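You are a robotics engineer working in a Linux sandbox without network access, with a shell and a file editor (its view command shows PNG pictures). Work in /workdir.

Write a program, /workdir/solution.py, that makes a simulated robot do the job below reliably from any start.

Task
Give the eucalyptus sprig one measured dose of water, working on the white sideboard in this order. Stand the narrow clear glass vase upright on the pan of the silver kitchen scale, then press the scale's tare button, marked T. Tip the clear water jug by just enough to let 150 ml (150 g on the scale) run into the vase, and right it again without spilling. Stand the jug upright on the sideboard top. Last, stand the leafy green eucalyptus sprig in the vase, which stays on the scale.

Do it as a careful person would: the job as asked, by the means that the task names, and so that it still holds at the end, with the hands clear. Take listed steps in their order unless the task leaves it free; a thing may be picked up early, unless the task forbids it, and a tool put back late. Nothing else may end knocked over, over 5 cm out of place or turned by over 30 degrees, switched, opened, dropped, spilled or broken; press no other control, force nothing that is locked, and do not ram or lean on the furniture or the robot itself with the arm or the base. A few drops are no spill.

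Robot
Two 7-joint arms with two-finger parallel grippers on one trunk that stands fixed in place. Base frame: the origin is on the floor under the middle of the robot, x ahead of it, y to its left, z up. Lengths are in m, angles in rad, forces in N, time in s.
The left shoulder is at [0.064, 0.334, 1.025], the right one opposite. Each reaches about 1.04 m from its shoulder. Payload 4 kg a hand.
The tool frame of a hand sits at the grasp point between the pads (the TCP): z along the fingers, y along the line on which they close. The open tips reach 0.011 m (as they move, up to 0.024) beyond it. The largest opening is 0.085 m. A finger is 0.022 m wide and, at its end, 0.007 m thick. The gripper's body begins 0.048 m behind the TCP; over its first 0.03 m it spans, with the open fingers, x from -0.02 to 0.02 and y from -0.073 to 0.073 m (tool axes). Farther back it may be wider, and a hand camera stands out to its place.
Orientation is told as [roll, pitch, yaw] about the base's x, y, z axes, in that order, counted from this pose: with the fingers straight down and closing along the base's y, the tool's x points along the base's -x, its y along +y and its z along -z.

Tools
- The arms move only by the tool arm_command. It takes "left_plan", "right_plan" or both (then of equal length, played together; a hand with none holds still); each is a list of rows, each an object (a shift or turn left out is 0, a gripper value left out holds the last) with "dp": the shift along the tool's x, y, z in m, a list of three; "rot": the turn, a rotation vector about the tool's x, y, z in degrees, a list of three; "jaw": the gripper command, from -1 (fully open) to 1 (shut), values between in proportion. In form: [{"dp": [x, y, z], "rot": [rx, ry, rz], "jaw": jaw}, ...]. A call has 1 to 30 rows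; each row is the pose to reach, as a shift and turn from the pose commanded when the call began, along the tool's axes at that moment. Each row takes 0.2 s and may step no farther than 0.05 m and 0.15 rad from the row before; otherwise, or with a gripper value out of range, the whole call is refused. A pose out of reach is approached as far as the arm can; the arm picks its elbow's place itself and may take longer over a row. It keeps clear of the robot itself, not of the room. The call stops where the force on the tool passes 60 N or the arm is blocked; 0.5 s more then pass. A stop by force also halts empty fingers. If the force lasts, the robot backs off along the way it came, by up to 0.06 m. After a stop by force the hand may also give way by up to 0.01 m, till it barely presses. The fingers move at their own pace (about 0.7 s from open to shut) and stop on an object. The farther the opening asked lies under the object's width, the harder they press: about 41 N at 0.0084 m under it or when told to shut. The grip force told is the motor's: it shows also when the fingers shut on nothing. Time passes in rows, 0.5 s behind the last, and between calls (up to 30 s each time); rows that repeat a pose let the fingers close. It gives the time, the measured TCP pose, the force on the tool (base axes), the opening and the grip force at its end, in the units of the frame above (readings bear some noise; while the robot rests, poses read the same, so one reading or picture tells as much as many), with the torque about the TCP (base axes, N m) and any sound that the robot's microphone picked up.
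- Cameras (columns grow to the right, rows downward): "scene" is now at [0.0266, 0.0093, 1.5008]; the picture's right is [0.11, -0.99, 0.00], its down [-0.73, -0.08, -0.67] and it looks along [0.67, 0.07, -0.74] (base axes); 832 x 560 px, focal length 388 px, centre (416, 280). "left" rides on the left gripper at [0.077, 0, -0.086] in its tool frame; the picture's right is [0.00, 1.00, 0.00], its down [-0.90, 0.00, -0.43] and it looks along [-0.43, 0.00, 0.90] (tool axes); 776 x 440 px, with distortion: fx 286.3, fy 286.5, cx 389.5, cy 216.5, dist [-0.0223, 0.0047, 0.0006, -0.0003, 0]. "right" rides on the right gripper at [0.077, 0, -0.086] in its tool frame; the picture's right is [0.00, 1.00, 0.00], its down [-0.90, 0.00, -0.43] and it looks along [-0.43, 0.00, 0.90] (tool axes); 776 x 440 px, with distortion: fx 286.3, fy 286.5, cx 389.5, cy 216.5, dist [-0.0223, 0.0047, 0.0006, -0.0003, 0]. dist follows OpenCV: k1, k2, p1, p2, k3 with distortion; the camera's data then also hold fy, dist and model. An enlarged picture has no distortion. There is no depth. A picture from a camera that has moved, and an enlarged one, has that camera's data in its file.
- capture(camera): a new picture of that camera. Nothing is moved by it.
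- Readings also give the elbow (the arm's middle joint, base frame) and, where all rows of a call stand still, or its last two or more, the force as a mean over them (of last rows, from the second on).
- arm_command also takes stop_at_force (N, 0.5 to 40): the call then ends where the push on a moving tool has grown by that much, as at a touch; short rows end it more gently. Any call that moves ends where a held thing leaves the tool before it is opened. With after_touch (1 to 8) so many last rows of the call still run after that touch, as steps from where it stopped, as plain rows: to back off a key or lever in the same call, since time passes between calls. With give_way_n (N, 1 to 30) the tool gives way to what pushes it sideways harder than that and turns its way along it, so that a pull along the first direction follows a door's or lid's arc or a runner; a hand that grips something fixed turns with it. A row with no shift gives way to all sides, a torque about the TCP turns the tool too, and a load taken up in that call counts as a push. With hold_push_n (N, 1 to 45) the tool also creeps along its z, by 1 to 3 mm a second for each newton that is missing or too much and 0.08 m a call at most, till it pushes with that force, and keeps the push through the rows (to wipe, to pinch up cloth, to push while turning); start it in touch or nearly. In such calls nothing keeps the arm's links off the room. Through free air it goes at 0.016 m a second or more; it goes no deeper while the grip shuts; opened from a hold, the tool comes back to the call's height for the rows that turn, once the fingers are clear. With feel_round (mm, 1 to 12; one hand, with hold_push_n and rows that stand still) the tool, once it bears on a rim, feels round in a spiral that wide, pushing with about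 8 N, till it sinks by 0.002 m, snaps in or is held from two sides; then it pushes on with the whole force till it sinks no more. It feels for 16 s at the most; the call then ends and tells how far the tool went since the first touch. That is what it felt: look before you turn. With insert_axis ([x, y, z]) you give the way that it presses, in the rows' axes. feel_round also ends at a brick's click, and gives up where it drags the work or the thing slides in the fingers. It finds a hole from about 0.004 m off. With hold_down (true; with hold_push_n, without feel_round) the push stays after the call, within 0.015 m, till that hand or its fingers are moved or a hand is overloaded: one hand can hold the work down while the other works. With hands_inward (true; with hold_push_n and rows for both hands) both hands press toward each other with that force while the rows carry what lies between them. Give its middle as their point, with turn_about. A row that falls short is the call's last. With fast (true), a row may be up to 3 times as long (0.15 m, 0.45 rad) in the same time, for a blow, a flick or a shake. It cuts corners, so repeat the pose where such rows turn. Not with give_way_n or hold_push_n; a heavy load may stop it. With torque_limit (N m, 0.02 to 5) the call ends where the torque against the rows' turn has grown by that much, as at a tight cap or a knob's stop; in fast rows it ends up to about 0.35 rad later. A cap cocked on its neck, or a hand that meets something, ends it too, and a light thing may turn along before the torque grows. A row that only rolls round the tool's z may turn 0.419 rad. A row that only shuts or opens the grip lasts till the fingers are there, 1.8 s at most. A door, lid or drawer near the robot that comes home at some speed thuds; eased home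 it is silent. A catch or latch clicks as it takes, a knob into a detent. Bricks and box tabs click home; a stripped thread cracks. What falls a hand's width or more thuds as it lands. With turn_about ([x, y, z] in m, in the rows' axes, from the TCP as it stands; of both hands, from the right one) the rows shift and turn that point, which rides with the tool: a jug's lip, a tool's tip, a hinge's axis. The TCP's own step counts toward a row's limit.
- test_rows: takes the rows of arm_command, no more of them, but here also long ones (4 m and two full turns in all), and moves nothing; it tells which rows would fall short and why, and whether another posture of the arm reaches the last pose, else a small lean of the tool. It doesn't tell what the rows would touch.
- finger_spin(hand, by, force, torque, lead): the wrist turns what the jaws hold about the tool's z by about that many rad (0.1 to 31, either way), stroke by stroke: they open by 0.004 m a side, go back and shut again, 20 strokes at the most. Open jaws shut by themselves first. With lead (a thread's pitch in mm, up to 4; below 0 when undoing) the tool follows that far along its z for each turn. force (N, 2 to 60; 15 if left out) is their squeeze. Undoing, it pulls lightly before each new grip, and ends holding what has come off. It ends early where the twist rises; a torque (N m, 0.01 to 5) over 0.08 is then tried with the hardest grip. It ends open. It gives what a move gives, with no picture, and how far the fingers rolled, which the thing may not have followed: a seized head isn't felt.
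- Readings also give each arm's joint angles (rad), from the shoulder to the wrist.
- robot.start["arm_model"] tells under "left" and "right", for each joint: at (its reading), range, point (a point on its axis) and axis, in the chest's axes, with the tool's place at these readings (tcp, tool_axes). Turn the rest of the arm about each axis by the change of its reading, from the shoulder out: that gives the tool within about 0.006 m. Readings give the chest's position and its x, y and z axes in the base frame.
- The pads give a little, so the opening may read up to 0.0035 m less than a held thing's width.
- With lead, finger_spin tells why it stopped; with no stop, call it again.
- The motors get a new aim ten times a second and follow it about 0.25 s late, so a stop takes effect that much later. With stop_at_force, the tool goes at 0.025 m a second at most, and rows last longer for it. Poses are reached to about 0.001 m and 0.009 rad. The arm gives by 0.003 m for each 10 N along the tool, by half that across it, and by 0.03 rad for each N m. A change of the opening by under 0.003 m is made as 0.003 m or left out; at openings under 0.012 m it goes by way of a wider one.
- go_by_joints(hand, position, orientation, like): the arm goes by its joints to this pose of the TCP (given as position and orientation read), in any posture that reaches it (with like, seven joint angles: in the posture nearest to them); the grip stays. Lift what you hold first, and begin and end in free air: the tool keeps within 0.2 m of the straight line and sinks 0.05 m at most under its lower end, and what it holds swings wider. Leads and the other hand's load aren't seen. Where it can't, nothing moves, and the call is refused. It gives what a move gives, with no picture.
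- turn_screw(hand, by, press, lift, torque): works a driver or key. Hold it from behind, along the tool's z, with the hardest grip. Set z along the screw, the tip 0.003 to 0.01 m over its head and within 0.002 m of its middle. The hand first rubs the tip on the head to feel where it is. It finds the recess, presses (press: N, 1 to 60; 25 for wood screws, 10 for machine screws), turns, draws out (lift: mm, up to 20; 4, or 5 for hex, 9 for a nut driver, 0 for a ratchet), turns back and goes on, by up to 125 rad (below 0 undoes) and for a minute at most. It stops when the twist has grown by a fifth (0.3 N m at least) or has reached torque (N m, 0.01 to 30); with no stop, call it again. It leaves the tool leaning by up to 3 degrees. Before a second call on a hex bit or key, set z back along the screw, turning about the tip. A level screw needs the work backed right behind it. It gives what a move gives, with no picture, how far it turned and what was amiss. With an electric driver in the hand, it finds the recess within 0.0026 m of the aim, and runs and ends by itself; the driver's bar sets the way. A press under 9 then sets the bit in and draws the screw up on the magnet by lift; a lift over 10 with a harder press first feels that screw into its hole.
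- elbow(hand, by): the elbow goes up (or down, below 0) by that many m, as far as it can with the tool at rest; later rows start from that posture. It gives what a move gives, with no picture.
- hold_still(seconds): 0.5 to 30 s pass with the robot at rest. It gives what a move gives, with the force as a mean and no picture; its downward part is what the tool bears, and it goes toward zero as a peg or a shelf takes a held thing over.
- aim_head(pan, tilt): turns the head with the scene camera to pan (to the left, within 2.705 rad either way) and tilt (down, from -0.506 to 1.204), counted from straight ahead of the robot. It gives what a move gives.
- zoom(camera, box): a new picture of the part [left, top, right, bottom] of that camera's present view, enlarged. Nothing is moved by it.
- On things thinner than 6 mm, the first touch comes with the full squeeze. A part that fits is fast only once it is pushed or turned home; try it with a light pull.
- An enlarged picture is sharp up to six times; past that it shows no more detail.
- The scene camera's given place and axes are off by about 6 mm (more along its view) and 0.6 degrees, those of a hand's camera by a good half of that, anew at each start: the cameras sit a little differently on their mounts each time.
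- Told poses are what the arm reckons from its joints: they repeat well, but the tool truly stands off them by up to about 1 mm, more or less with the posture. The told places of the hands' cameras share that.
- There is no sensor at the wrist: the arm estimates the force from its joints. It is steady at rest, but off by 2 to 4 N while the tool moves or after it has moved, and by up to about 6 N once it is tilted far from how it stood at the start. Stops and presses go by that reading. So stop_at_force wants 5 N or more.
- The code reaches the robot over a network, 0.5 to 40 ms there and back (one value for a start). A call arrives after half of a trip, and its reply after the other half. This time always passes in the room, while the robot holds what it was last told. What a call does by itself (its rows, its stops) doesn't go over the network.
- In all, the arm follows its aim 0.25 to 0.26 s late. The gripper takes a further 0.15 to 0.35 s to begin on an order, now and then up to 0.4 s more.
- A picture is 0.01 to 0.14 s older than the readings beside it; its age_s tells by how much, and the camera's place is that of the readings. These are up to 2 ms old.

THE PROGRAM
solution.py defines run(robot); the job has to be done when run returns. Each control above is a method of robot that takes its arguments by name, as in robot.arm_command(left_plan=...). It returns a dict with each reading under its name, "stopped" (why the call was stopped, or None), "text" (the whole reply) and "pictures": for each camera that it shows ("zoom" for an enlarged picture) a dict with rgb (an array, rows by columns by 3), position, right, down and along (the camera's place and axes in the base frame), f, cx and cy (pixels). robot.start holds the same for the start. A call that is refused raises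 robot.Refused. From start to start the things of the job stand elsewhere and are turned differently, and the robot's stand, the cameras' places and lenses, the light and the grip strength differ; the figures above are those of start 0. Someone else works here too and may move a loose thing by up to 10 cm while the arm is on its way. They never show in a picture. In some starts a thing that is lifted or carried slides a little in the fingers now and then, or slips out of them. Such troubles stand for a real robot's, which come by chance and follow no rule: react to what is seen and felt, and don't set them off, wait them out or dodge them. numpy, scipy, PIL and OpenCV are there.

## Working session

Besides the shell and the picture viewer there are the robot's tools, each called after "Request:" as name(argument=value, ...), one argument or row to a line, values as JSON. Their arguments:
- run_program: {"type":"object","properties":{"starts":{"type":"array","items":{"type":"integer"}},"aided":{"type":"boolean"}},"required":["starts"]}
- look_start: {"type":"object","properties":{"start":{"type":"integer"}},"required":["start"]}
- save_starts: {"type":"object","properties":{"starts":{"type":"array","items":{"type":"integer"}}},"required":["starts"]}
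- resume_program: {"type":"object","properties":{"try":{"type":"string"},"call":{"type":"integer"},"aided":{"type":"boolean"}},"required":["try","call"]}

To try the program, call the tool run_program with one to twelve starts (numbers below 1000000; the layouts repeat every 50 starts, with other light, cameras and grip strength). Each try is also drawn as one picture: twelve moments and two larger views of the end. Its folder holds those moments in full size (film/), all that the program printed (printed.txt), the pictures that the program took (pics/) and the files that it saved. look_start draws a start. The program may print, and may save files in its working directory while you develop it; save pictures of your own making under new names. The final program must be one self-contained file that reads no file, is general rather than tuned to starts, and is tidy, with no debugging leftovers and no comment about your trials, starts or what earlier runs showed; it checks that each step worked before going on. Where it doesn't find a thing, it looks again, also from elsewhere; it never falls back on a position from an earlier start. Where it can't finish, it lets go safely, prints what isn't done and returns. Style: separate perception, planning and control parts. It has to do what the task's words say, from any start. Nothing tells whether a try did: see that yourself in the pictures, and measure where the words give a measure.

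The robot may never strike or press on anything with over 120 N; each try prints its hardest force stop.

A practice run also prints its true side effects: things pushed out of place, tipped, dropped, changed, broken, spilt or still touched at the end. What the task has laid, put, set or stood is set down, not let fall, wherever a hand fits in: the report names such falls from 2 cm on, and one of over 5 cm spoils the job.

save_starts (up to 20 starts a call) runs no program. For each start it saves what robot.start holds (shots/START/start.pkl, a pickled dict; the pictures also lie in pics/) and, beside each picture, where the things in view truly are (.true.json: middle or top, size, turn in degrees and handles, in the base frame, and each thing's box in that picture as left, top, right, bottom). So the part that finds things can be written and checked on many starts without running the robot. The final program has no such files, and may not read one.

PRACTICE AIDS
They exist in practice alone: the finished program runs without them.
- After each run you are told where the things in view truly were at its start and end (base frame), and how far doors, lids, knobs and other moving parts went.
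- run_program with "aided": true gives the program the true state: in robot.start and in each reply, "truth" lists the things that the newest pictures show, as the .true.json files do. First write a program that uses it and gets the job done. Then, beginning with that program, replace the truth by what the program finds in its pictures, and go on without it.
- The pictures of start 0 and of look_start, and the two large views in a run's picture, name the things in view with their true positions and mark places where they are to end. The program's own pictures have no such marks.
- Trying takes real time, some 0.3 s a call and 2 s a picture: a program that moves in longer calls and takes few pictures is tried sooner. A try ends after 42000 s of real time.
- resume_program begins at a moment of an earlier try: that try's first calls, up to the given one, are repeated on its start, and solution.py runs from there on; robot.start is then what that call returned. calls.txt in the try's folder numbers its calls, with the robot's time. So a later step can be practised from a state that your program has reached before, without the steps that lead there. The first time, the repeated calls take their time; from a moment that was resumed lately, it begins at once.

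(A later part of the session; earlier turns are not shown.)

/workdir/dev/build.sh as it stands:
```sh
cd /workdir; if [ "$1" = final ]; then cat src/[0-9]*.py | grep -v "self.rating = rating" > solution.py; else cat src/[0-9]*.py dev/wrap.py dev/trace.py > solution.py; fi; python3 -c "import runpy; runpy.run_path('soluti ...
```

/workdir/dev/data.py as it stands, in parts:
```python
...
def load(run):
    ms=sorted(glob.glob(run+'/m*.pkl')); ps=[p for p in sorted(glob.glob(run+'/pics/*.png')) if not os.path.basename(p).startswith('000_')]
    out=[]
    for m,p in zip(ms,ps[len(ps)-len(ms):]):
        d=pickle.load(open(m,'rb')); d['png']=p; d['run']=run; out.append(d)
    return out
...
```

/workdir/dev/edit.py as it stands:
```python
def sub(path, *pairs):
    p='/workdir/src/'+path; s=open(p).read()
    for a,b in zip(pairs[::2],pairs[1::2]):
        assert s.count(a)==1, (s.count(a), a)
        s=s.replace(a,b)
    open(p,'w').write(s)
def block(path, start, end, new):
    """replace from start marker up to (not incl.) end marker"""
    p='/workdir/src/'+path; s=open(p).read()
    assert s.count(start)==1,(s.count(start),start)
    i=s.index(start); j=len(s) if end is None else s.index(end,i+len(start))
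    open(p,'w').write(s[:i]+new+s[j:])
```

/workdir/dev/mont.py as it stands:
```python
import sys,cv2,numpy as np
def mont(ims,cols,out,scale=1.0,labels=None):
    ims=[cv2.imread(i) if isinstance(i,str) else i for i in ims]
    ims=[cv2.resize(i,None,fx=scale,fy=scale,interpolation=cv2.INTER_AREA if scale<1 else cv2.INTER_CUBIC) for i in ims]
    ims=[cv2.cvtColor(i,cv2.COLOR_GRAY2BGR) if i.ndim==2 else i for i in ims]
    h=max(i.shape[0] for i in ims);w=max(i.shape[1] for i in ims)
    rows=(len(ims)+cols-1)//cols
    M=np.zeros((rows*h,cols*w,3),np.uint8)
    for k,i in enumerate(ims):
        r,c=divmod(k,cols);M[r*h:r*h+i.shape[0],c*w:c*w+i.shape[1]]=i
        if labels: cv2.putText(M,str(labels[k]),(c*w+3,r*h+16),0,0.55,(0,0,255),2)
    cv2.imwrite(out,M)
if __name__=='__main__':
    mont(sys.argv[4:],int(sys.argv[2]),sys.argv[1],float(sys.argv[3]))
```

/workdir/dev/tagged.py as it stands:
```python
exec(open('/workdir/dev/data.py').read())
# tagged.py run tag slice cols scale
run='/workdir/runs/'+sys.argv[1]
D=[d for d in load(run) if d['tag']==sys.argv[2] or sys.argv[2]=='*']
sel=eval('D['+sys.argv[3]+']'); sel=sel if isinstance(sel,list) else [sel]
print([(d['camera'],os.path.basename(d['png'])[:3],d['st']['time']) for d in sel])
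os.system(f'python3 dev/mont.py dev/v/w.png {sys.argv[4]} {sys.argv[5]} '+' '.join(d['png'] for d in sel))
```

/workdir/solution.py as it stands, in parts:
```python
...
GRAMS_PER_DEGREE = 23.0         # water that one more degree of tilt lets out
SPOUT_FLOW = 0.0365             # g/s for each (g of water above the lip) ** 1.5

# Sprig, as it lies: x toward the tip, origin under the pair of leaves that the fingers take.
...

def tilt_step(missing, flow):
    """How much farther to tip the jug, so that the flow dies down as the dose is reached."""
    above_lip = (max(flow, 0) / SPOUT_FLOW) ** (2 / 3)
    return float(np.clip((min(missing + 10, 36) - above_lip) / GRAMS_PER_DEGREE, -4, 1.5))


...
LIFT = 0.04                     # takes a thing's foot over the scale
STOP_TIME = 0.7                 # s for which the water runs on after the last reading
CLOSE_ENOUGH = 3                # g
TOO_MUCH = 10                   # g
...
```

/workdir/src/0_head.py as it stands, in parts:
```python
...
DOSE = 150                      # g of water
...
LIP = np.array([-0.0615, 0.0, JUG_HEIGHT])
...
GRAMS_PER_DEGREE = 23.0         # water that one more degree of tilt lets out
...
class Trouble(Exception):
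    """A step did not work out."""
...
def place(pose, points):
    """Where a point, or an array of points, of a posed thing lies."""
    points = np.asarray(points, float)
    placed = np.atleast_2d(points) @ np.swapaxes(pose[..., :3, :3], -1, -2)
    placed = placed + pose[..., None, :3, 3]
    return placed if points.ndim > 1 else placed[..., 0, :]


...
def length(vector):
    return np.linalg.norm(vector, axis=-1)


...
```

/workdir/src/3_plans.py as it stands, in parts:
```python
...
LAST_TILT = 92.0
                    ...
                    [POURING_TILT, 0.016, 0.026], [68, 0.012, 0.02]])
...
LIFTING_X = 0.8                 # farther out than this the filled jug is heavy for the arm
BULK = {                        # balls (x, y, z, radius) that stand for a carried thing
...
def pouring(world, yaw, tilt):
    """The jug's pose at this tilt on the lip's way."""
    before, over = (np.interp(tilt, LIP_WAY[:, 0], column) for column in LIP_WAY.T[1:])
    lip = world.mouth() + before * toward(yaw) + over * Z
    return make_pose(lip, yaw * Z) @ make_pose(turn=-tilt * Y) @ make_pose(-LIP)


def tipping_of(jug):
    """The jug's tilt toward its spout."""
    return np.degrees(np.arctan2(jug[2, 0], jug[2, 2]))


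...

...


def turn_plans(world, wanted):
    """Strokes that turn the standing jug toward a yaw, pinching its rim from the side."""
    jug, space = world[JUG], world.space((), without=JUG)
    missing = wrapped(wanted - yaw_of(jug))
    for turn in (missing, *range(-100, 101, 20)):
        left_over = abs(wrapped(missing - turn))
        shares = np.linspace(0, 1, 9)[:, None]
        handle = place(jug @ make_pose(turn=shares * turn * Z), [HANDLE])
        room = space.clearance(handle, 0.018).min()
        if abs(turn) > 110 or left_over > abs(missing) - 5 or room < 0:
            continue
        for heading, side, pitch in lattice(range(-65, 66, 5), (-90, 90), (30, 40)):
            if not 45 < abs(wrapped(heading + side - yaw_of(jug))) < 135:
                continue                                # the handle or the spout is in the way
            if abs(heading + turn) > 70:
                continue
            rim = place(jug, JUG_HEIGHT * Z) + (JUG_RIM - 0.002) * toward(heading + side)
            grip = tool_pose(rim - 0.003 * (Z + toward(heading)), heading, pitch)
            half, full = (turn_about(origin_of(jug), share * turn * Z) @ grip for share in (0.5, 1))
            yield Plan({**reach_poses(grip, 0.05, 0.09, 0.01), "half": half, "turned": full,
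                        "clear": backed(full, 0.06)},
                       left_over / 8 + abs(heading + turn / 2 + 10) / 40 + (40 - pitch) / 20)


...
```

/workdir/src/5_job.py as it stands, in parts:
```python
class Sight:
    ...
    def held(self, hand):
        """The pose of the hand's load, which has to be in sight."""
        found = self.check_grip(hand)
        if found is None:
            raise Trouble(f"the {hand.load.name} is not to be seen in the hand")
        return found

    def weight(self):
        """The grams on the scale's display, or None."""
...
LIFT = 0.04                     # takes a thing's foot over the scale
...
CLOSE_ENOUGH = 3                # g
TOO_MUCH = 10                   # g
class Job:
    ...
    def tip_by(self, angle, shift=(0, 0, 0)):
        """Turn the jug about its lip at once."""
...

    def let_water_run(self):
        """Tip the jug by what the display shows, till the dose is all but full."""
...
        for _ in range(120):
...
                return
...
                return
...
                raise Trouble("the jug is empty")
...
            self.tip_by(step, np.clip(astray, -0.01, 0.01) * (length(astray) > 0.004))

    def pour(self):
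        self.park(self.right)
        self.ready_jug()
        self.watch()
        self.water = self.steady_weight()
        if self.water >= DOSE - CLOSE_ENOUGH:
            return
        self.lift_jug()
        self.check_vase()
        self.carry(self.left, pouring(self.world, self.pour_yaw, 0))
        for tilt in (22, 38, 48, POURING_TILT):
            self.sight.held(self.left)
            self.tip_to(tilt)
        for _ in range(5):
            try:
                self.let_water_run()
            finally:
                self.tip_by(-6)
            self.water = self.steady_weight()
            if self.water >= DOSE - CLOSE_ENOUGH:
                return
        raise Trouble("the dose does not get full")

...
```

```bash
cd /workdir && cat > /tmp/e.py <<'E'
exec(open('/workdir/dev/edit.py').read())
block('3_plans.py','def tilt_step(missing, flow):','def turn_plans(','''def tilt_step(missing, flow, begun):
    """How much farther to tip the jug, for an even flow that dies down as the dose gets full."""
    if not begun:
        return np.clip(missing / 30, 0.4, 1.5)
    wanted = np.clip(missing / 7, *FLOW_RANGE)
    return (STEP_TIME * wanted + wanted - flow) / GRAMS_PER_DEGREE


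''')
sub('3_plans.py','LIFTING_X = 0.8 ','''FLOW_RANGE = (1.5, 8.0)         # g/s
STEP_TIME = 0.85                # s from one reading of the display to the next
LIFTING_X = 0.8 ''')
sub('0_head.py','SPOUT_FLOW = 0.0365             # g/s for each (g of water above the lip) ** 1.5\n','')
block('5_job.py','    def let_water_run(self):','    def pour(self):','''    def let_water_run(self):
        """Tip the jug by what the display shows, till the dose is all but full."""
        hand, times, weights = self.left, [], []
        for _ in range(120):
            weights.append(self.sight.weight())
            times.append(self.readings["time"])
            if weights[-1] is None:
                return
            flow = (weights[-1] - weights[-3:][0]) / max(times[-1] - times[-3:][0], STEP_TIME)
            missing = DOSE - weights[-1]
            if missing + STREAM_PUSH <= flow * STOP_TIME or not -4 < flow < GUSH:
                return
            step = tilt_step(missing, flow, begun=weights[-1] > weights[0] + 1)
            expected, jug = tipping_of(hand.pose @ hand.grip), self.sight.held(hand)
            tilt = tipping_of(jug)
            if tilt > LAST_TILT + 5:
                raise Trouble("the jug is empty")
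            if tilt > expected + 1.5:       # it has slid in the fingers
                step -= tilt - expected
            astray = place(pouring(self.world, self.pour_yaw, tilt), LIP) - place(jug, LIP)
            self.tip_by(step, np.clip(astray, -0.01, 0.01) * (length(astray) > 0.004))

''')
sub('5_job.py','STOP_TIME = 0.7                 # s for which the water runs on after the last reading\n','''STOP_TIME = 0.8                 # s for which the water runs on after the last reading
STREAM_PUSH = 1                 # g that the falling water adds to a reading
GUSH = 20                       # g/s at which the jug is drawn back at once
''')
E
python3 /tmp/e.py && timeout 300 python3 dev/t_plan.py 1 6 21 && sh dev/build.sh
```

```text
1 jug [0.84 0.2 ] -80 vase:1.2 tare:0.9 watch:0.7 turn20 turn85 pour:1.3 rest:0.9 [0.81 0.23] 95 sprig:0.6 lean0 insert:1.1 4s
6 jug [0.92 0.14] 86 vase:1.3 tare:1.0 watch:0.6 slide[0.8  0.14] pour:2.1 rest:0.6 [0.8  0.14] 95 sprig:2.6 lean26 insert:1.5 2s
21 jug [0.76 0.22] 68 vase:2.1 tare:0.9 watch:0.8 pour:1.3 rest:1.0 [0.76 0.22] 78 sprig:0.9 lean0 insert:1.7 1s
1682 solution.py
```

Request:
run_program(
  starts=[6,8,9,10,11,12,13,14],
  aided=true,
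)

```text
start 6: the program ran to its end; ended at 294 s after 340 calls; force stops 0; side effects: none; picture: runs/026_start6/film.png
truly, at the start (base frame, m): glass vase middle [0.725, -0.195, 0.9], turned 154.0 degrees; kitchen scale pan top [0.878, -0.03, 0.838], turned -90.0 degrees; kitchen scale tare button middle [0.774, -0.085, 0.839], slid to -0.0 (shut 0.0, open 0.002); water jug middle [0.917, 0.163, 0.925], turned 86.0 degrees; sideboard top top [0.862, -0.15, 0.82], turned -90.0 degrees; eucalyptus sprig middle [0.799, 0.436, 0.828], turned -6.0 degrees
truly, at the end (base frame, m): glass vase middle [0.862, -0.031, 0.918], turned 154.0 degrees; kitchen scale pan top [0.878, -0.03, 0.838], turned -90.0 degrees; kitchen scale tare button middle [0.774, -0.085, 0.839], slid to -0.0 (shut 0.0, open 0.002); water jug middle [0.789, 0.169, 0.925], turned 96.0 degrees; sideboard top top [0.862, -0.15, 0.82], turned -90.0 degrees; eucalyptus sprig middle [0.859, -0.027, 0.987], turned -94.0 degrees; press wheel middle [0.85, -0.505, 1.114], turned to 0.0 degrees (shut 0.0, open 2400.0)
truly, parts that move: kitchen scale tare button slides from 0 (shut) to 2 (open) mm: -0 at the start, -0 to 1.3 on the way, -0 at the end; press wheel turns from 0 (shut) to 2400 (open) degrees: 0 at the start, 0 to 0 on the way, 0 at the end; top sideboard drawer slides from 0 (shut) to 328 (open) mm: 0 at the start, 0 to 0 on the way, 0 at the end; press platen slides from 0 (shut) to 60 (open) mm: 0 at the start, 0 to 0 on the way, 0 at the end; dial turns from 0 (shut) to 355 (open) degrees: 0 at the start, 0 to 0 on the way, 0 at the end
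The vase holds 147 g of water.
The job is done.

start 8: the program ran to its end; ended at 307 s after 343 calls; force stops 0; side effects: none; picture: runs/026_start8/film.png
truly, at the start (base frame, m): glass vase middle [0.629, -0.24, 0.9], turned 84.0 degrees; kitchen scale pan top [0.73, -0.03, 0.838], turned -90.0 degrees; kitchen scale tare button middle [0.626, -0.085, 0.839], slid to -0.0 (shut 0.0, open 0.002); water jug middle [0.798, 0.16, 0.925], turned -158.0 degrees; sideboard top top [0.812, -0.15, 0.82], turned -90.0 degrees; eucalyptus sprig middle [0.731, 0.405, 0.828], turned 135.0 degrees
truly, at the end (base frame, m): glass vase middle [0.708, -0.02, 0.918], turned 85.0 degrees; kitchen scale pan top [0.73, -0.03, 0.838], turned -90.0 degrees; kitchen scale tare button middle [0.626, -0.085, 0.839], slid to -0.0 (shut 0.0, open 0.002); water jug middle [0.781, 0.191, 0.925], turned 95.0 degrees; sideboard top top [0.812, -0.15, 0.82], turned -90.0 degrees; eucalyptus sprig middle [0.688, -0.012, 0.985], turned -136.0 degrees; press wheel middle [0.8, -0.505, 1.114], turned to 0.0 degrees (shut 0.0, open 2400.0); press platen middle [0.8, -0.5, 0.925], slid to 0.0 (shut 0.0, open 0.06)
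truly, parts that move: kitchen scale tare button slides from 0 (shut) to 2 (open) mm: -0 at the start, -0 to 1 on the way, -0 at the end; press wheel turns from 0 (shut) to 2400 (open) degrees: 0 at the start, 0 to 0 on the way, 0 at the end; press platen slides from 0 (shut) to 60 (open) mm: 0 at the start, 0 to 0 on the way, 0 at the end; top sideboard drawer slides from 0 (shut) to 328 (open) mm: 0 at the start, 0 to 0 on the way, 0 at the end; dial turns from 0 (shut) to 355 (open) degrees: 0 at the start, 0 to 0 on the way, 0 at the end; left sideboard door turns from 0 (shut) to 108 (open) degrees: 0 at the start, 0 to 0 on the way, 0 at the end
The vase holds 153 g of water.
The job is done.

start 9: the program ran to its end; ended at 299 s after 328 calls; force stops 0; side effects: none; picture: runs/026_start9/film.png
truly, at the start (base frame, m): glass vase middle [0.579, -0.213, 0.9], turned 93.0 degrees; kitchen scale pan top [0.728, -0.048, 0.838], turned -90.0 degrees; kitchen scale tare button middle [0.624, -0.103, 0.839], slid to -0.0 (shut 0.0, open 0.002); water jug middle [0.798, 0.146, 0.925], turned 13.0 degrees; sideboard top top [0.762, -0.2, 0.82], turned -90.0 degrees; eucalyptus sprig middle [0.602, 0.347, 0.828], turned -99.0 degrees
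truly, at the end (base frame, m): glass vase middle [0.695, -0.037, 0.918], turned 107.0 degrees; kitchen scale pan top [0.728, -0.048, 0.838], turned -90.0 degrees; kitchen scale tare button middle [0.624, -0.103, 0.839], slid to -0.0 (shut 0.0, open 0.002); water jug middle [0.784, 0.164, 0.925], turned 74.0 degrees; sideboard top top [0.762, -0.2, 0.82], turned -90.0 degrees; eucalyptus sprig middle [0.687, -0.032, 0.985], turned -134.0 degrees; press wheel middle [0.75, -0.555, 1.114], turned to 0.0 degrees (shut 0.0, open 2400.0); press platen middle [0.75, -0.55, 0.925], slid to 0.0 (shut 0.0, open 0.06)
truly, parts that move: kitchen scale tare button slides from 0 (shut) to 2 (open) mm: -0 at the start, -0 to 1 on the way, -0 at the end; press wheel turns from 0 (shut) to 2400 (open) degrees: 0 at the start, 0 to 0 on the way, 0 at the end; press platen slides from 0 (shut) to 60 (open) mm: 0 at the start, 0 to 0 on the way, 0 at the end; top sideboard drawer slides from 0 (shut) to 328 (open) mm: 0 at the start, 0 to 0 on the way, 0 at the end; dial turns from 0 (shut) to 355 (open) degrees: 0 at the start, 0 to 0 on the way, 0 at the end; left sideboard door turns from 0 (shut) to 108 (open) degrees: 0 at the start, 0 to 0 on the way, 0 at the end
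The vase holds 150 g of water.
The job is done.

start 10: the program ran to its end; ended at 319 s after 353 calls; force stops 0; side effects: none; picture: runs/026_start10/film.png
truly, at the start (base frame, m): glass vase middle [0.661, -0.336, 0.9], turned 144.0 degrees; kitchen scale pan top [0.778, -0.17, 0.838], turned -90.0 degrees; kitchen scale tare button middle [0.674, -0.225, 0.839], slid to -0.0 (shut 0.0, open 0.002); water jug middle [0.773, 0.037, 0.925], turned -55.0 degrees; sideboard top top [0.812, -0.25, 0.82], turned -90.0 degrees; eucalyptus sprig middle [0.696, 0.303, 0.828], turned 135.0 degrees
truly, at the end (base frame, m): glass vase middle [0.762, -0.162, 0.918], turned 154.0 degrees; kitchen scale pan top [0.778, -0.17, 0.838], turned -90.0 degrees; kitchen scale tare button middle [0.674, -0.225, 0.839], slid to -0.0 (shut 0.0, open 0.002); water jug middle [0.734, 0.085, 0.925], turned 95.0 degrees; sideboard top top [0.812, -0.25, 0.82], turned -90.0 degrees; eucalyptus sprig middle [0.743, -0.15, 0.985], turned -156.0 degrees; press wheel middle [0.8, -0.605, 1.114], turned to 0.0 degrees (shut 0.0, open 2400.0)
truly, parts that move: kitchen scale tare button slides from 0 (shut) to 2 (open) mm: -0 at the start, -0 to 1.5 on the way, -0 at the end; press wheel turns from 0 (shut) to 2400 (open) degrees: 0 at the start, 0 to 0 on the way, 0 at the end; press platen slides from 0 (shut) to 60 (open) mm: 0 at the start, 0 to 0 on the way, 0 at the end; top sideboard drawer slides from 0 (shut) to 328 (open) mm: 0 at the start, 0 to 0 on the way, 0 at the end; dial turns from 0 (shut) to 355 (open) degrees: 0 at the start, 0 to 0 on the way, 0 at the end; left sideboard door turns from 0 (shut) to 108 (open) degrees: 0 at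 the start, 0 to 0 on the way, 0 at the end
The vase holds 153 g of water.
The job is done.

start 11: the program ran to its end; ended at 288 s after 327 calls; force stops 0; side effects: none; picture: runs/026_start11/film.png
truly, at the start (base frame, m): glass vase middle [0.75, -0.335, 0.9], turned 173.0 degrees; kitchen scale pan top [0.792, -0.13, 0.838], turned -90.0 degrees; kitchen scale tare button middle [0.688, -0.185, 0.839], slid to -0.0 (shut 0.0, open 0.002); water jug middle [0.884, 0.113, 0.925], turned 126.0 degrees; sideboard top top [0.862, -0.25, 0.82], turned -90.0 degrees; eucalyptus sprig middle [0.757, 0.324, 0.828], turned 171.0 degrees
truly, at the end (base frame, m): glass vase middle [0.776, -0.122, 0.918], turned 173.0 degrees; kitchen scale pan top [0.792, -0.13, 0.838], turned -90.0 degrees; kitchen scale tare button middle [0.688, -0.185, 0.839], slid to -0.0 (shut 0.0, open 0.002); water jug middle [0.806, 0.118, 0.925], turned 94.0 degrees; sideboard top top [0.862, -0.25, 0.82], turned -90.0 degrees; eucalyptus sprig middle [0.759, -0.106, 0.985], turned -166.0 degrees; press wheel middle [0.85, -0.605, 1.114], turned to 0.0 degrees (shut 0.0, open 2400.0)
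truly, parts that move: kitchen scale tare button slides from 0 (shut) to 2 (open) mm: -0 at the start, -0 to 0.9 on the way, -0 at the end; press wheel turns from 0 (shut) to 2400 (open) degrees: 0 at the start, 0 to 0 on the way, 0 at the end; press platen slides from 0 (shut) to 60 (open) mm: 0 at the start, 0 to 0 on the way, 0 at the end; top sideboard drawer slides from 0 (shut) to 328 (open) mm: 0 at the start, 0 to 0 on the way, 0 at the end; dial turns from 0 (shut) to 355 (open) degrees: 0 at the start, 0 to 0 on the way, 0 at the end; left sideboard door turns from 0 (shut) to 108 (open) degrees: 0 at the start, 0 to 0 on the way, 0 at the end
The vase holds 152 g of water.
The job is done.

start 12: the program ran to its end; ended at 290 s after 325 calls; force stops 0; side effects: none; picture: runs/026_start12/film.png
truly, at the start (base frame, m): glass vase middle [0.745, -0.277, 0.9], turned -174.0 degrees; kitchen scale pan top [0.778, -0.005, 0.838], turned -90.0 degrees; kitchen scale tare button middle [0.674, -0.06, 0.839], slid to -0.0 (shut 0.0, open 0.002); water jug middle [0.811, 0.198, 0.925], turned 53.0 degrees; sideboard top top [0.812, -0.2, 0.82], turned -90.0 degrees; eucalyptus sprig middle [0.764, 0.392, 0.828], turned 180.0 degrees
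truly, at the end (base frame, m): glass vase middle [0.764, 0.005, 0.918], turned -174.0 degrees; kitchen scale pan top [0.778, -0.005, 0.838], turned -90.0 degrees; kitchen scale tare button middle [0.674, -0.06, 0.839], slid to -0.0 (shut 0.0, open 0.002); water jug middle [0.796, 0.206, 0.925], turned 96.0 degrees; sideboard top top [0.812, -0.2, 0.82], turned -90.0 degrees; eucalyptus sprig middle [0.747, 0.014, 0.981], turned -141.0 degrees; press wheel middle [0.8, -0.555, 1.114], turned to 0.0 degrees (shut 0.0, open 2400.0)
truly, parts that move: kitchen scale tare button slides from 0 (shut) to 2 (open) mm: -0 at the start, -0 to 1 on the way, -0 at the end; press wheel turns from 0 (shut) to 2400 (open) degrees: 0 at the start, 0 to 0 on the way, 0 at the end; press platen slides from 0 (shut) to 60 (open) mm: 0 at the start, 0 to 0 on the way, 0 at the end; top sideboard drawer slides from 0 (shut) to 328 (open) mm: 0 at the start, 0 to 0 on the way, 0 at the end; dial turns from 0 (shut) to 355 (open) degrees: 0 at the start, 0 to 0 on the way, 0 at the end; left sideboard door turns from 0 (shut) to 108 (open) degrees: 0 at the start, 0 to 0 on the way, 0 at the end
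The vase holds 147 g of water.
The job is done.

start 13: the program ran to its end; ended at 339 s after 358 calls; force stops 0; side effects: none; picture: runs/026_start13/film.png
truly, at the start (base frame, m): glass vase middle [0.59, -0.18, 0.9], turned -89.0 degrees; kitchen scale pan top [0.728, 0.003, 0.838], turned -90.0 degrees; kitchen scale tare button middle [0.624, -0.052, 0.839], slid to -0.0 (shut 0.0, open 0.002); water jug middle [0.811, 0.222, 0.925], turned -71.0 degrees; sideboard top top [0.762, -0.15, 0.82], turned -90.0 degrees; eucalyptus sprig middle [0.719, 0.407, 0.828], turned -169.0 degrees
truly, at the end (base frame, m): glass vase middle [0.718, 0.014, 0.918], turned -89.0 degrees; kitchen scale pan top [0.728, 0.003, 0.838], turned -90.0 degrees; kitchen scale tare button middle [0.624, -0.052, 0.839], slid to -0.0 (shut 0.0, open 0.002); water jug middle [0.767, 0.275, 0.925], turned 98.0 degrees; sideboard top top [0.762, -0.15, 0.82], turned -90.0 degrees; eucalyptus sprig middle [0.698, 0.02, 0.984], turned -142.0 degrees; press wheel middle [0.75, -0.505, 1.114], turned to 0.0 degrees (shut 0.0, open 2400.0); press platen middle [0.75, -0.5, 0.925], slid to 0.0 (shut 0.0, open 0.06)
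truly, parts that move: kitchen scale tare button slides from 0 (shut) to 2 (open) mm: -0 at the start, -0 to 1.5 on the way, -0 at the end; press wheel turns from 0 (shut) to 2400 (open) degrees: 0 at the start, 0 to 0 on the way, 0 at the end; press platen slides from 0 (shut) to 60 (open) mm: 0 at the start, 0 to 0 on the way, 0 at the end; top sideboard drawer slides from 0 (shut) to 328 (open) mm: 0 at the start, 0 to 0 on the way, 0 at the end; dial turns from 0 (shut) to 355 (open) degrees: 0 at the start, 0 to 0 on the way, 0 at the end; left sideboard door turns from 0 (shut) to 108 (open) degrees: 0 at the start, 0 to 0 on the way, 0 at the end
The vase holds 152 g of water.
The job is done.

start 14: the program crashed; ended at 30 s after 41 calls; force stops 0; side effects: none; picture: runs/026_start14/film.png
truly, at the start (base frame, m): glass vase middle [0.646, -0.205, 0.9], turned -59.0 degrees; kitchen scale pan top [0.728, 0.017, 0.838], turned -90.0 degrees; kitchen scale tare button middle [0.624, -0.038, 0.839], slid to -0.0 (shut 0.0, open 0.002); water jug middle [0.783, 0.241, 0.925], turned -81.0 degrees; sideboard top top [0.762, -0.15, 0.82], turned -90.0 degrees; eucalyptus sprig middle [0.622, 0.395, 0.828], turned 79.0 degrees
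truly, at the end (base frame, m): glass vase middle [0.646, -0.205, 0.9], turned -59.0 degrees; kitchen scale pan top [0.728, 0.017, 0.838], turned -90.0 degrees; kitchen scale tare button middle [0.624, -0.038, 0.839], slid to -0.0 (shut 0.0, open 0.002); water jug middle [0.783, 0.241, 0.925], turned -81.0 degrees; sideboard top top [0.762, -0.15, 0.82], turned -90.0 degrees; eucalyptus sprig middle [0.622, 0.395, 0.828], turned 79.0 degrees; press wheel middle [0.75, -0.505, 1.114], turned to 0.0 degrees (shut 0.0, open 2400.0); press platen middle [0.75, -0.5, 0.925], slid to 0.0 (shut 0.0, open 0.06)
truly, parts that move: kitchen scale tare button slides from 0 (shut) to 2 (open) mm: -0 at the start, -0 to -0 on the way, -0 at the end; press wheel turns from 0 (shut) to 2400 (open) degrees: 0 at the start, 0 to 0 on the way, 0 at the end; press platen slides from 0 (shut) to 60 (open) mm: 0 at the start, 0 to 0 on the way, 0 at the end
  return _methods._mean(a, axis=axis, dtype=dtype,
  ret = ret.dtype.type(ret / rcount)
Traceback (most recent call last):
  File "solution.py", line 1682, in run
    _run(robot)
    ~~~~^^^^^^^
  File "solution.py", line 1617, in run
    undone = job.do()
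  File "solution.py", line 1607, in do
    undone = list(itertools.dropwhile(lambda name: self.attempt(steps[name]), steps))
  File "solution.py", line 1607, in <lambda>
    undone = list(itertools.dropwhile(lambda name: self.attempt(steps[name]), steps))
                                                   ~~~~~~~~~~~~^^^^^^^^^^^^^
  File "solution.py", line 1593, in attempt
    step()
    ~~~~^^
  File "solution.py", line 1662, in g
    try: r=f(self,*a,**k)
           ~^^^^^^^^^^^^^
  File "solution.py", line 1331, in look_round
    self.sight.survey()
    ~~~~~~~~~~~~~~~~~^^
  File "solution.py", line 1662, in g
    try: r=f(self,*a,**k)
           ~^^^^^^^^^^^^^
  File "solution.py", line 1173, in survey
    self.head.correction += np.mean(offsets, 0) @ self.head.pose[:3, :3]
                            ~~~~~~~~~~~~~~~~~~~~^~~~~~~~~~~~~~~~~~~~~~~~
ValueError: matmul: Input operand 0 does not have enough dimensions (has 0, gufunc core with signature (n?,k),(k,m?)->(n?,m?) requires 1)
```

```bash
cd /workdir; python3 dev/sum.py 026 | cut -c1-260; grep -E '^  >|^!!|^##' runs/026_start14/log.txt | cut -c1-140
```

```text
===== 026_start10
look_round:2 stand_vase:26 tare:45 pour:58 ready_jug:62 turn_jug:64 turn_jug:78 lift_jug:101 let_water_run:128 stand_jug:293 stand_sprig:314 | refused 0
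 w 0 6 23 31 35 38 45 52 60 69 75 79 85 91 98 107 115 122 126 130 132 134 135 132 134 138 140 142 144 145 146 149 151 153 161
 jug n=64 none=0 rmin=0.6 inhand [ -2  -7  -7  -5 -19  -4] [ 6  2  0 -1  0  1] lip [-2 10 18 60] [ 1 15 28 83]
 sprig 0.73 end-mouth [-1. 2. 33.] inhand [-1. 1. 17.] [-224. -20. 19.]; sprig 0.73 end-mouth [-1. -1. 35.] inhand [-1. 1. 17.] [-224. -20. 19.]; z ['1.084', '0.995', '0.985', '0.985', '0.985']
===== 026_start11
look_round:2 stand_vase:30 tare:48 pour:61 ready_jug:65 lift_jug:78 let_water_run:101 stand_jug:248 stand_sprig:267 | refused 1
 w 0 10 24 37 45 54 60 64 72 77 84 91 100 109 115 120 123 128 131 134 136 138 139 140 137 140 144 147 150 152 160
 jug n=58 none=0 rmin=0.57 inhand [ -2  -9  -6  -4 -15  -5] [ 5 -3  0  0 -2 -2] lip [-1 10 20 61] [ 2 15 27 80]
 sprig 0.73 end-mouth [ 2. -0. 40.] inhand [ 6. -1. 17.] [-217. -20. 25.]; sprig 0.73 end-mouth [ 1. -1. 35.] inhand [ 5. -1. 17.] [-217. -20. 25.]; z ['1.089', '1.002', '0.985', '0.985', '0.985']
===== 026_start12
look_round:2 stand_vase:26 tare:45 pour:58 ready_jug:62 turn_jug:63 lift_jug:87 let_water_run:111 stand_jug:258 stand_sprig:286 | refused 0
 w 0 4 15 23 31 37 44 51 56 64 68 74 80 89 96 103 109 115 122 126 129 130 131 135 139 142 144 147 149 147 155
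 jug n=58 none=0 rmin=0.57 inhand [  2 -12  -8 -11 -25 -11] [ 8  1  0 -2  0 -5] lip [-4 10 19 61] [ 2 15 27 78]
 sprig 0.71 end-mouth [-2. -0. 32.] inhand [-4. -0. 17.] [-227. -19. 17.]; sprig 0.71 end-mouth [-1. -0. 35.] inhand [-4. -0. 17.] [-227. -19. 17.]; z ['1.082', '0.994', '0.981', '0.981', '0.981']
===== 026_start13
look_round:2 stand_vase:28 tare:47 pour:60 ready_jug:64 turn_jug:65 turn_jug:77 lift_jug:100 let_water_run:125 stand_jug:290 stand_sprig:318 | refused 0
 w 0 7 18 31 37 44 52 58 63 69 76 83 91 95 110 114 118 121 124 128 132 134 136 138 135 136 139 142 144 146 148 149 151 152 160
 jug n=64 none=0 rmin=0.58 inhand [ -2 -17  -9  -5 -23  -6] [ 3 -2 -3 -2  2  0] lip [-4 10 19 61] [ 0 14 27 82]
 sprig 0.72 end-mouth [ 2. -1. 29.] inhand [-7. 0. 17.] [-230. -18. 21.]; sprig 0.73 end-mouth [ 1. 1. 36.] inhand [-6. 0. 17.] [-229. -18. 21.]; z ['1.086', '0.997', '0.984', '0.984', '0.984']
===== 026_start14
look_round:2 [survey: ValueError('matmul: Input operand 0 does not have enough dimensions (has 0, gufunc core with signat] | refused 0
 w 
===== 026_start6
look_round:2 stand_vase:28 tare:52 pour:65 ready_jug:69 slide_jug:70 lift_jug:96 let_water_run:118 stand_jug:268 stand_sprig:296 | refused 1
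 w 0 3 14 21 28 32 39 47 53 62 71 75 84 90 95 103 109 115 121 128 131 135 138 140 142 143 144 145 146 147 148 149 151 147 156
 jug n=59 none=0 rmin=0.61 inhand [  2 -14  -2  -6 -17  -2] [ 5 -2  3 -2 -1  5] lip [-6 11 19 61] [-2 13 26 81]
 sprig 0.76 end-mouth [ 3. -1. 36.] inhand [-2. 0. 20.] [-205. -19. -72.]; sprig 0.76 end-mouth [-1. 1. 30.] inhand [-7. 0. 18.] [-210. -19. -76.]; z ['1.081', '0.999', '0.987', '0.987', '0.987']
===== 026_start8
look_round:2 stand_vase:27 tare:47 pour:61 ready_jug:65 turn_jug:66 lift_jug:88 let_water_run:112 stand_jug:277 stand_sprig:305 | refused 0
 w 0 12 27 39 48 54 58 64 68 76 85 98 110 114 119 122 125 128 131 133 134 135 137 139 141 143 145 142 143 145 146 148 149 151 153 160
 jug n=64 none=0 rmin=0.6 inhand [ -2 -15  -7  -8 -22 -10] [ 3 -6 -1 -1  1 -6] lip [-2 10 19 60] [ 5 15 27 81]
 sprig 0.73 end-mouth [ 0. 0. 31.] inhand [-4. 0. 17.] [-227. -18. 20.]; sprig 0.73 end-mouth [ 0. -1. 34.] inhand [-5. 0. 17.] [-228. -18. 20.]; z ['1.085', '0.998', '0.985', '0.985', '0.985']
===== 026_start9
look_round:2 stand_vase:29 tare:49 pour:62 ready_jug:66 turn_jug:70 lift_jug:94 let_water_run:121 stand_jug:268 stand_sprig:288 | refused 1
 w 0 9 22 34 43 48 53 58 65 71 79 89 95 109 111 115 119 123 128 132 134 137 138 140 138 141 144 148 150 158
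 jug n=58 none=0 rmin=0.6 inhand [ -3 -14  -7 -19 -22 -10] [ 6 -1  0 -4 -1 -6] lip [-2 10 19 62] [ 2 14 25 82]
 sprig 0.73 end-mouth [ 5. -0. 40.] inhand [ 5. -0. 17.] [-218. -19. 25.]; sprig 0.72 end-mouth [-1. -2. 35.] inhand [ 5. -0. 17.] [-218. -19. 25.]; z ['1.077', '0.99', '0.985', '0.985', '0.985']
## look_round call 2
  > glance scale scene 0.04 None r=0.01
  > glance scale right 0.03 [727, 14, 838] y-0 t0.0 r=0.53
  > glance vase scene 0.04 None r=0.05
  > glance vase right 0.03 [647, -204, 820] y0 t0.0 r=0.76
  > glance jug scene 0.04 None r=0.10
  > glance jug left 0.03 [777, 264, 820] y-80 t0.0 r=0.75
  > glance sprig scene 0.04 None r=0.02
  > glance sprig left 0.03 [627, 483, 827] y91 t0.0 r=0.43
  > glance sprig left 0.03 [628, 483, 827] y91 t0.0 r=0.43
!! survey: ValueError('matmul: Input operand 0 does not have enough dimensions (has 0, gufunc core with signature (n?,k),(k,m?)->(n?,m?) req
```

```bash
cd /workdir && cut -c1-200 runs/026_start14/log.txt | grep -v '^      ' | head -50; python3 dev/tagged.py 026_start14 '*' 2:14 3 0.5
```

```text
1 t=1.2 aim_head {'pan': 0.05, 'tilt': 0.68} p=[0.3553, 0.1227, 1.2268] q=[0.52, 0.15, -0.12, 1.11, 0.02, 1.88, 2.51]  w=0.0853 g=0.1 F=[0.4, 0.0, -0.1]   real 1.4
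2 capture {'camera': 'scene'}  real 1.2
## look_round call 2
3 t=5.2 go_by_joints {'hand': 'left'} p=[0.4302, 0.3896, 1.1678] q=[-0.02, -0.16, 0.1, 1.7, 0.05, 1.19, 1.37] [-0.03, -0.16, 0.09, 1.7, 0.05, 1.18, 1.38] w=0.0853 g=0.1 F=[-0.4, -1.0, 0.7]   real 3.5
4 t=9.8 go_by_joints {'hand': 'left'} p=[0.456, 0.4731, 1.2114] q=[-0.36, -0.3, -0.01, 1.9, -0.0, 0.7, 0.0] [-0.35, -0.3, 0.0, 1.9, 0.0, 0.7, 0.0] w=0.0853 g=0.0 F=[-0.5, -0.4, 2.0]   real 4.4
5 t=10.9 hold_still {'seconds': 0.5} p=[0.456, 0.4731, 1.2114] q=[-0.36, -0.3, -0.01, 1.9, 0.0, 0.7, 0.0]  w=0.0853 g=0.0 F=[-0.4, -0.3, 1.9]   real 1.6
6 t=11.6 arm_command {'left_plan': 1} p=[0.456, 0.4731, 1.2114] q=[-0.36, -0.3, -0.01, 1.9, 0.0, 0.7, 0.0]  w=0.0853 g=0.0 F=[-0.3, -0.2, 2.1]   real 0.9
7 t=18.9 go_by_joints {'hand': 'right'} p=[0.4552, -0.4731, 1.2114] q=[-0.33, -0.3, 0.01, 1.9, 0.01, 0.7, -0.01] [-0.35, -0.3, 0.0, 1.9, 0.0, 0.7, 0.0] w=0.0853 g=0.1 F=[-0.4, -0.5, 3.0]   real 6.0
8 t=19.9 hold_still {'seconds': 0.5} p=[0.456, 0.4731, 1.2114] q=[-0.36, -0.3, -0.01, 1.9, 0.0, 0.7, 0.0]  w=0.0853 g=0.1 F=[-0.3, -0.5, 0.5]   real 1.4
9 t=20.6 arm_command {'right_plan': 1} p=[0.4555, -0.4733, 1.2112] q=[-0.33, -0.3, 0.01, 1.9, 0.01, 0.7, -0.01]  w=0.0853 g=0.1 F=[-0.3, -0.5, 2.9]   real 0.6
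10 zoom {'camera': 'left', 'box': [178, 201, 599, 440]} survey real 1.6
11 zoom {'camera': 'right', 'box': [176, 201, 597, 440]} survey real 1.3
12 zoom {'camera': 'scene', 'box': [229, 165, 617, 427]} survey real 1.3
13 zoom {'camera': 'scene', 'box': [294, 264, 562, 444]} survey real 1.4
14 zoom {'camera': 'scene', 'box': [141, 255, 418, 441]} survey real 1.2
15 zoom {'camera': 'scene', 'box': [443, 263, 732, 457]} survey real 1.2
16 zoom {'camera': 'right', 'box': [0, 143, 524, 440]} survey real 1.2
17 zoom {'camera': 'scene', 'box': [377, 303, 481, 373]} scale real 0.9
  > glance scale scene 0.04 None r=0.01
18 zoom {'camera': 'right', 'box': [2, 291, 143, 371]} scale real 1.3
  > glance scale right 0.03 [727, 14, 838] y-0 t0.0 r=0.53
19 zoom {'camera': 'scene', 'box': [278, 215, 583, 420]} scale real 1.7
20 zoom {'camera': 'scene', 'box': [103, 206, 418, 417]} scale real 1.0
21 zoom {'camera': 'scene', 'box': [445, 211, 778, 436]} scale real 1.3
22 zoom {'camera': 'right', 'box': [0, 30, 723, 440]} scale real 1.6
23 zoom {'camera': 'scene', 'box': [462, 261, 566, 331]} vase real 1.0
  > glance vase scene 0.04 None r=0.05
24 zoom {'camera': 'right', 'box': [14, 184, 256, 321]} vase real 1.2
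  > glance vase right 0.03 [647, -204, 820] y0 t0.0 r=0.76
25 zoom {'camera': 'scene', 'box': [271, 194, 592, 410]} vase real 1.1
26 zoom {'camera': 'scene', 'box': [88, 185, 418, 407]} vase real 1.2
27 zoom {'camera': 'scene', 'box': [445, 189, 798, 427]} vase real 1.1
28 zoom {'camera': 'right', 'box': [0, 0, 776, 440]} vase real 0.9
29 zoom {'camera': 'left', 'box': [0, 0, 776, 440]} vase real 0.7
30 zoom {'camera': 'scene', 'box': [282, 210, 386, 280]} jug real 0.6
  > glance jug scene 0.04 None r=0.10
31 zoom {'camera': 'left', 'box': [510, 63, 760, 204]} jug real 0.5
  > glance jug left 0.03 [777, 264, 820] y-80 t0.0 r=0.75
32 zoom {'camera': 'scene', 'box': [296, 268, 561, 446]} jug real 1.1
33 zoom {'camera': 'scene', 'box': [144, 259, 417, 443]} jug real 0.8
34 zoom {'camera': 'scene', 'box': [442, 266, 729, 459]} jug real 0.9
35 zoom {'camera': 'right', 'box': [0, 147, 517, 440]} jug real 0.9
36 zoom {'camera': 'right', 'box': [10, 101, 608, 440]} jug real 1.0
37 zoom {'camera': 'left', 'box': [257, 146, 776, 440]} jug real 0.9
38 zoom {'camera': 'left', 'box': [173, 101, 771, 440]} jug real 1.5
39 zoom {'camera': 'scene', 'box': [219, 288, 355, 380]} sprig real 0.9
  > glance sprig scene 0.04 None r=0.02
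40 zoom {'camera': 'left', 'box': [361, 191, 572, 310]} sprig real 1.1
  > glance sprig left 0.03 [627, 483, 827] y91 t0.0 r=0.43
41 zoom {'camera': 'left', 'box': [360, 190, 568, 308]} sprig real 0.9
[('right', '013', 20.6), ('scene', '014', 20.6), ('scene', '015', 20.6), ('scene', '016', 20.6), ('scene', '017', 20.6), ('right', '018', 20.6), ('scene', '019', 20.6), ('right', '020', 20.6), ('scene', '021', 20.6), ('scene', '022', 20.6), ('scene', '023', 20.6), ('right', '024', 20.6)]
```

View /workdir/dev/v/w.png

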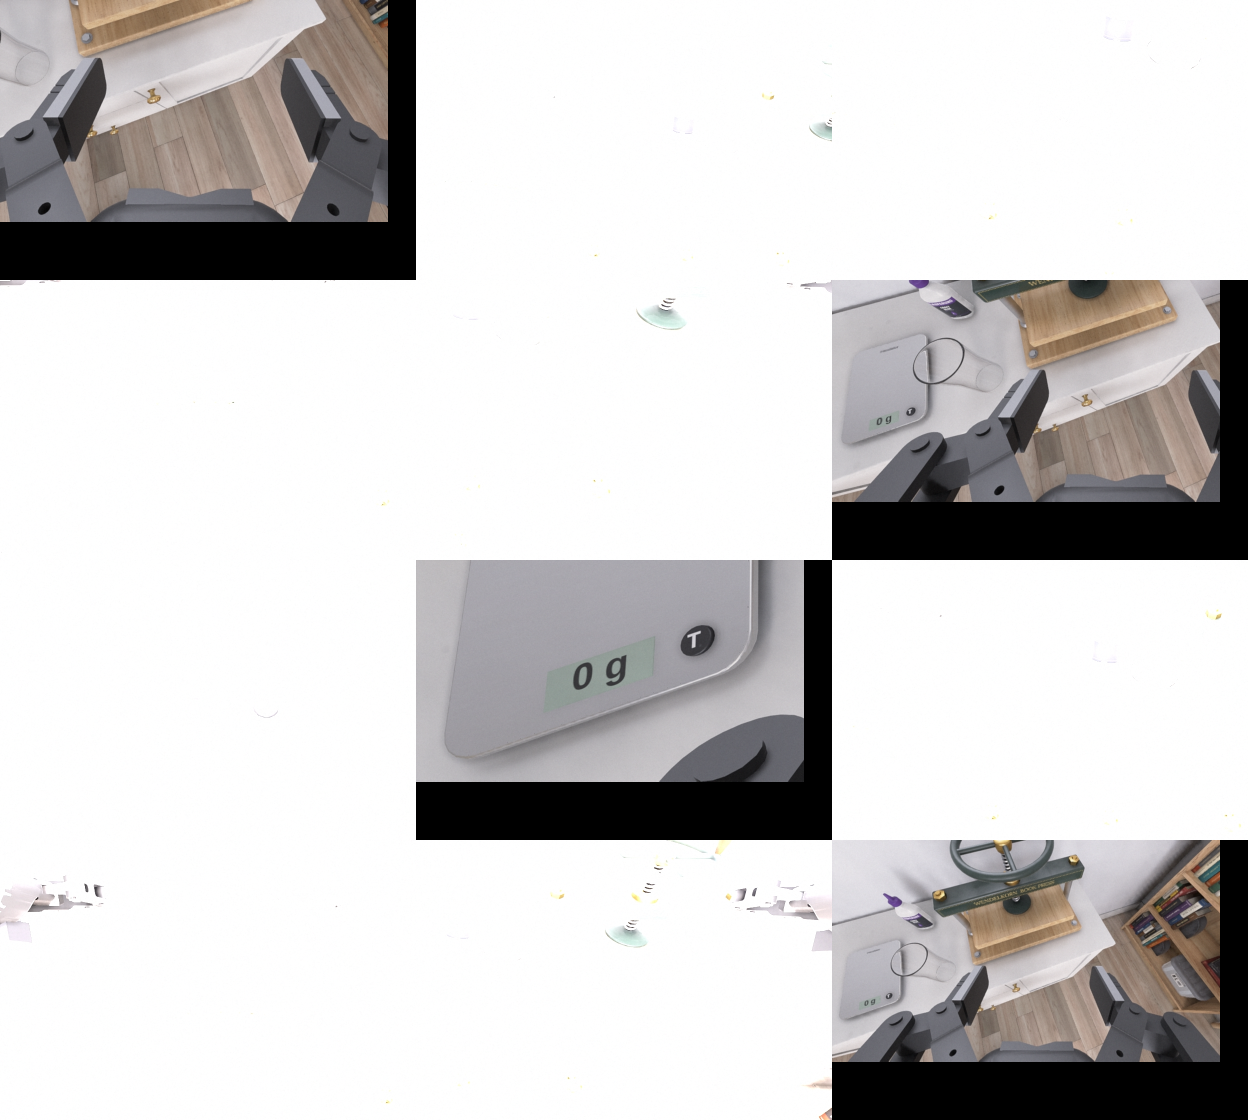

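```bash
cd /workdir && ls runs/026_start14/pics | head -12; python3 - <<'E'
import cv2,glob,numpy as np,json
fs=sorted(glob.glob('/workdir/runs/026_start14/pics/*scene.png'))
ims=[cv2.imread(f) for f in fs]; print(fs,[i.mean() for i in ims])
cv2.imwrite('/workdir/dev/v/w.png',cv2.resize(np.hstack(ims),None,fx=.6,fy=.6))
for f in fs: print(open(f[:-3]+'json').read()[:600])
for r in sorted(glob.glob('/workdir/runs/02[3-6]_*')):
    fs=sorted(glob.glob(r+'/pics/*scene.png')); z=sorted(glob.glob(r+'/pics/*zoom*.png'))
    if len(z)>2: print(r[14:],[round(cv2.imread(f).mean()) for f in fs+[z[2]]],end='; ')
E
```

```text
000_left.json
000_left.png
000_right.json
000_right.png
000_scene.json
000_scene.png
002_scene.json
002_scene.png
012_zoom.json
012_zoom.png
013_zoom.json
013_zoom.png
['/workdir/runs/026_start14/pics/000_scene.png', '/workdir/runs/026_start14/pics/002_scene.png'] [np.float64(253.1927534054487), np.float64(253.52240155677654)]
{"position": [0.0237, 0.019, 1.4991], "right": [0.2319, -0.9727, 0.0], "down": [-0.7323, -0.1746, -0.6582], "along": [0.6403, 0.1526, -0.7528], "f": 324.9, "cx": 416.0, "cy": 280.0, "age_s": 0.036}
{"position": [0.0341, 0.0046, 1.514], "right": [0.0513, -0.9987, 0.0], "down": [-0.6276, -0.0323, -0.7779], "along": [0.7768, 0.0399, -0.6284], "f": 324.9, "cx": 416.0, "cy": 280.0, "age_s": 0.039}
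023_start1 [163, 159, 195]; 023_start21 [180, 182, 217]; 024_start1 [163, 159, 196]; 024_start21 [180, 182, 216]; 025_start0 [166, 172, 200]; 025_start2 [167, 170, 205]; 025_start4 [181, 179, 214]; 025_start5 [172, 172, 208]; 025_start6 [157, 160, 191]; 025_start7 [162, 165, 196]; 026_start10 [159, 155, 192]; 026_start11 [173, 175, 208]; 026_start12 [172, 177, 208]; 026_start13 [173, 178, 209]; 026_start14 [253, 254, 254]; 026_start6 [157, 160, 191]; 026_start8 [166, 165, 203]; 026_start9 [159, 164, 194]; 
```

View /workdir/dev/v/w.png

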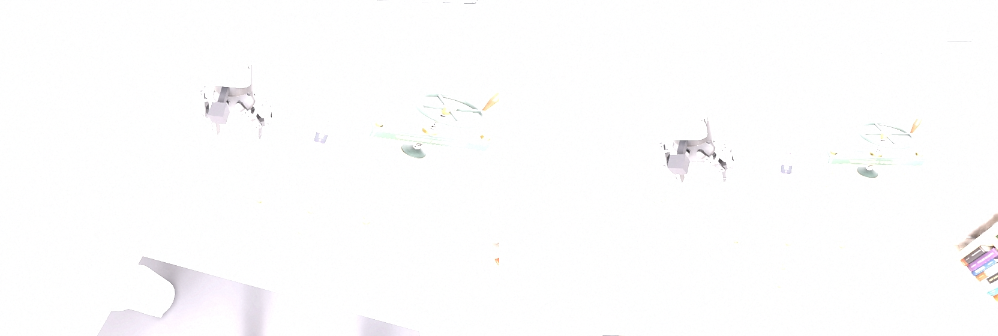

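```bash
cd /workdir && python3 - <<'E'
import pickle,glob,os
for s in sorted(map(int,os.listdir('shots'))):
    d=pickle.load(open(f'shots/{s}/start.pkl','rb')); print(s,[round(d['pictures'][c]['rgb'].mean()) for c in ('scene','left','right')],end='; ')
import cv2
print()
for r in sorted(glob.glob('runs/*')):
    m=[round(cv2.imread(f).mean()) for f in sorted(glob.glob(r+'/pics/000_*.png'))]
    if m and (max(m)>205 or min(m)<90) or r.endswith('start14'): print(r,m)
print(len({r.split('start')[-1] for r in glob.glob('runs/*')}))
E
```

```text
0 [166, 147, 141]; 1 [163, 125, 140]; 2 [167, 153, 149]; 3 [176, 170, 139]; 4 [181, 156, 159]; 5 [172, 152, 135]; 6 [157, 150, 150]; 7 [162, 184, 163]; 8 [166, 146, 142]; 9 [159, 152, 123]; 10 [159, 140, 147]; 11 [173, 160, 157]; 12 [172, 161, 162]; 13 [173, 170, 160]; 14 [253, 132, 130]; 15 [168, 154, 147]; 16 [153, 154, 155]; 17 [173, 164, 150]; 18 [176, 159, 139]; 19 [172, 155, 155]; 20 [168, 154, 158]; 21 [180, 162, 144]; 22 [156, 166, 148]; 23 [164, 153, 145]; 24 [156, 168, 151]; 25 [162, 147, 140]; 26 [162, 160, 164]; 27 [161, 150, 168]; 28 [140, 166, 160]; 29 [157, 138, 166]; 
runs/026_start14 [132, 130, 253]
32
```

Request:
save_starts(
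  starts=[64,114,164,214,264,78,128,178,228,66,116,72,74,122,124,79,129,59,60,56],
)

```text
shots/64: start.pkl, pics/000_scene.true.json, pics/000_right.true.json, pics/000_left.true.json
shots/114: start.pkl, pics/000_scene.true.json, pics/000_right.true.json, pics/000_left.true.json
shots/164: start.pkl, pics/000_scene.true.json, pics/000_right.true.json, pics/000_left.true.json
shots/214: start.pkl, pics/000_scene.true.json, pics/000_right.true.json, pics/000_left.true.json
shots/264: start.pkl, pics/000_scene.true.json, pics/000_right.true.json, pics/000_left.true.json
shots/78: start.pkl, pics/000_scene.true.json, pics/000_right.true.json, pics/000_left.true.json
shots/128: start.pkl, pics/000_scene.true.json, pics/000_right.true.json, pics/000_left.true.json
shots/178: start.pkl, pics/000_scene.true.json, pics/000_right.true.json, pics/000_left.true.json
shots/228: start.pkl, pics/000_scene.true.json, pics/000_right.true.json, pics/000_left.true.json
shots/66: start.pkl, pics/000_scene.true.json, pics/000_right.true.json, pics/000_left.true.json
shots/116: start.pkl, pics/000_scene.true.json, pics/000_right.true.json, pics/000_left.true.json
shots/72: start.pkl, pics/000_scene.true.json, pics/000_right.true.json, pics/000_left.true.json
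shots/74: start.pkl, pics/000_scene.true.json, pics/000_right.true.json, pics/000_left.true.json
shots/122: start.pkl, pics/000_scene.true.json, pics/000_right.true.json, pics/000_left.true.json
shots/124: start.pkl, pics/000_scene.true.json, pics/000_right.true.json, pics/000_left.true.json
shots/79: start.pkl, pics/000_scene.true.json, pics/000_right.true.json, pics/000_left.true.json
shots/129: start.pkl, pics/000_scene.true.json, pics/000_right.true.json, pics/000_left.true.json
shots/59: start.pkl, pics/000_scene.true.json, pics/000_right.true.json, pics/000_left.true.json
shots/60: start.pkl, pics/000_scene.true.json, pics/000_right.true.json, pics/000_left.true.json
shots/56: start.pkl, pics/000_scene.true.json, pics/000_right.true.json, pics/000_left.true.json
```

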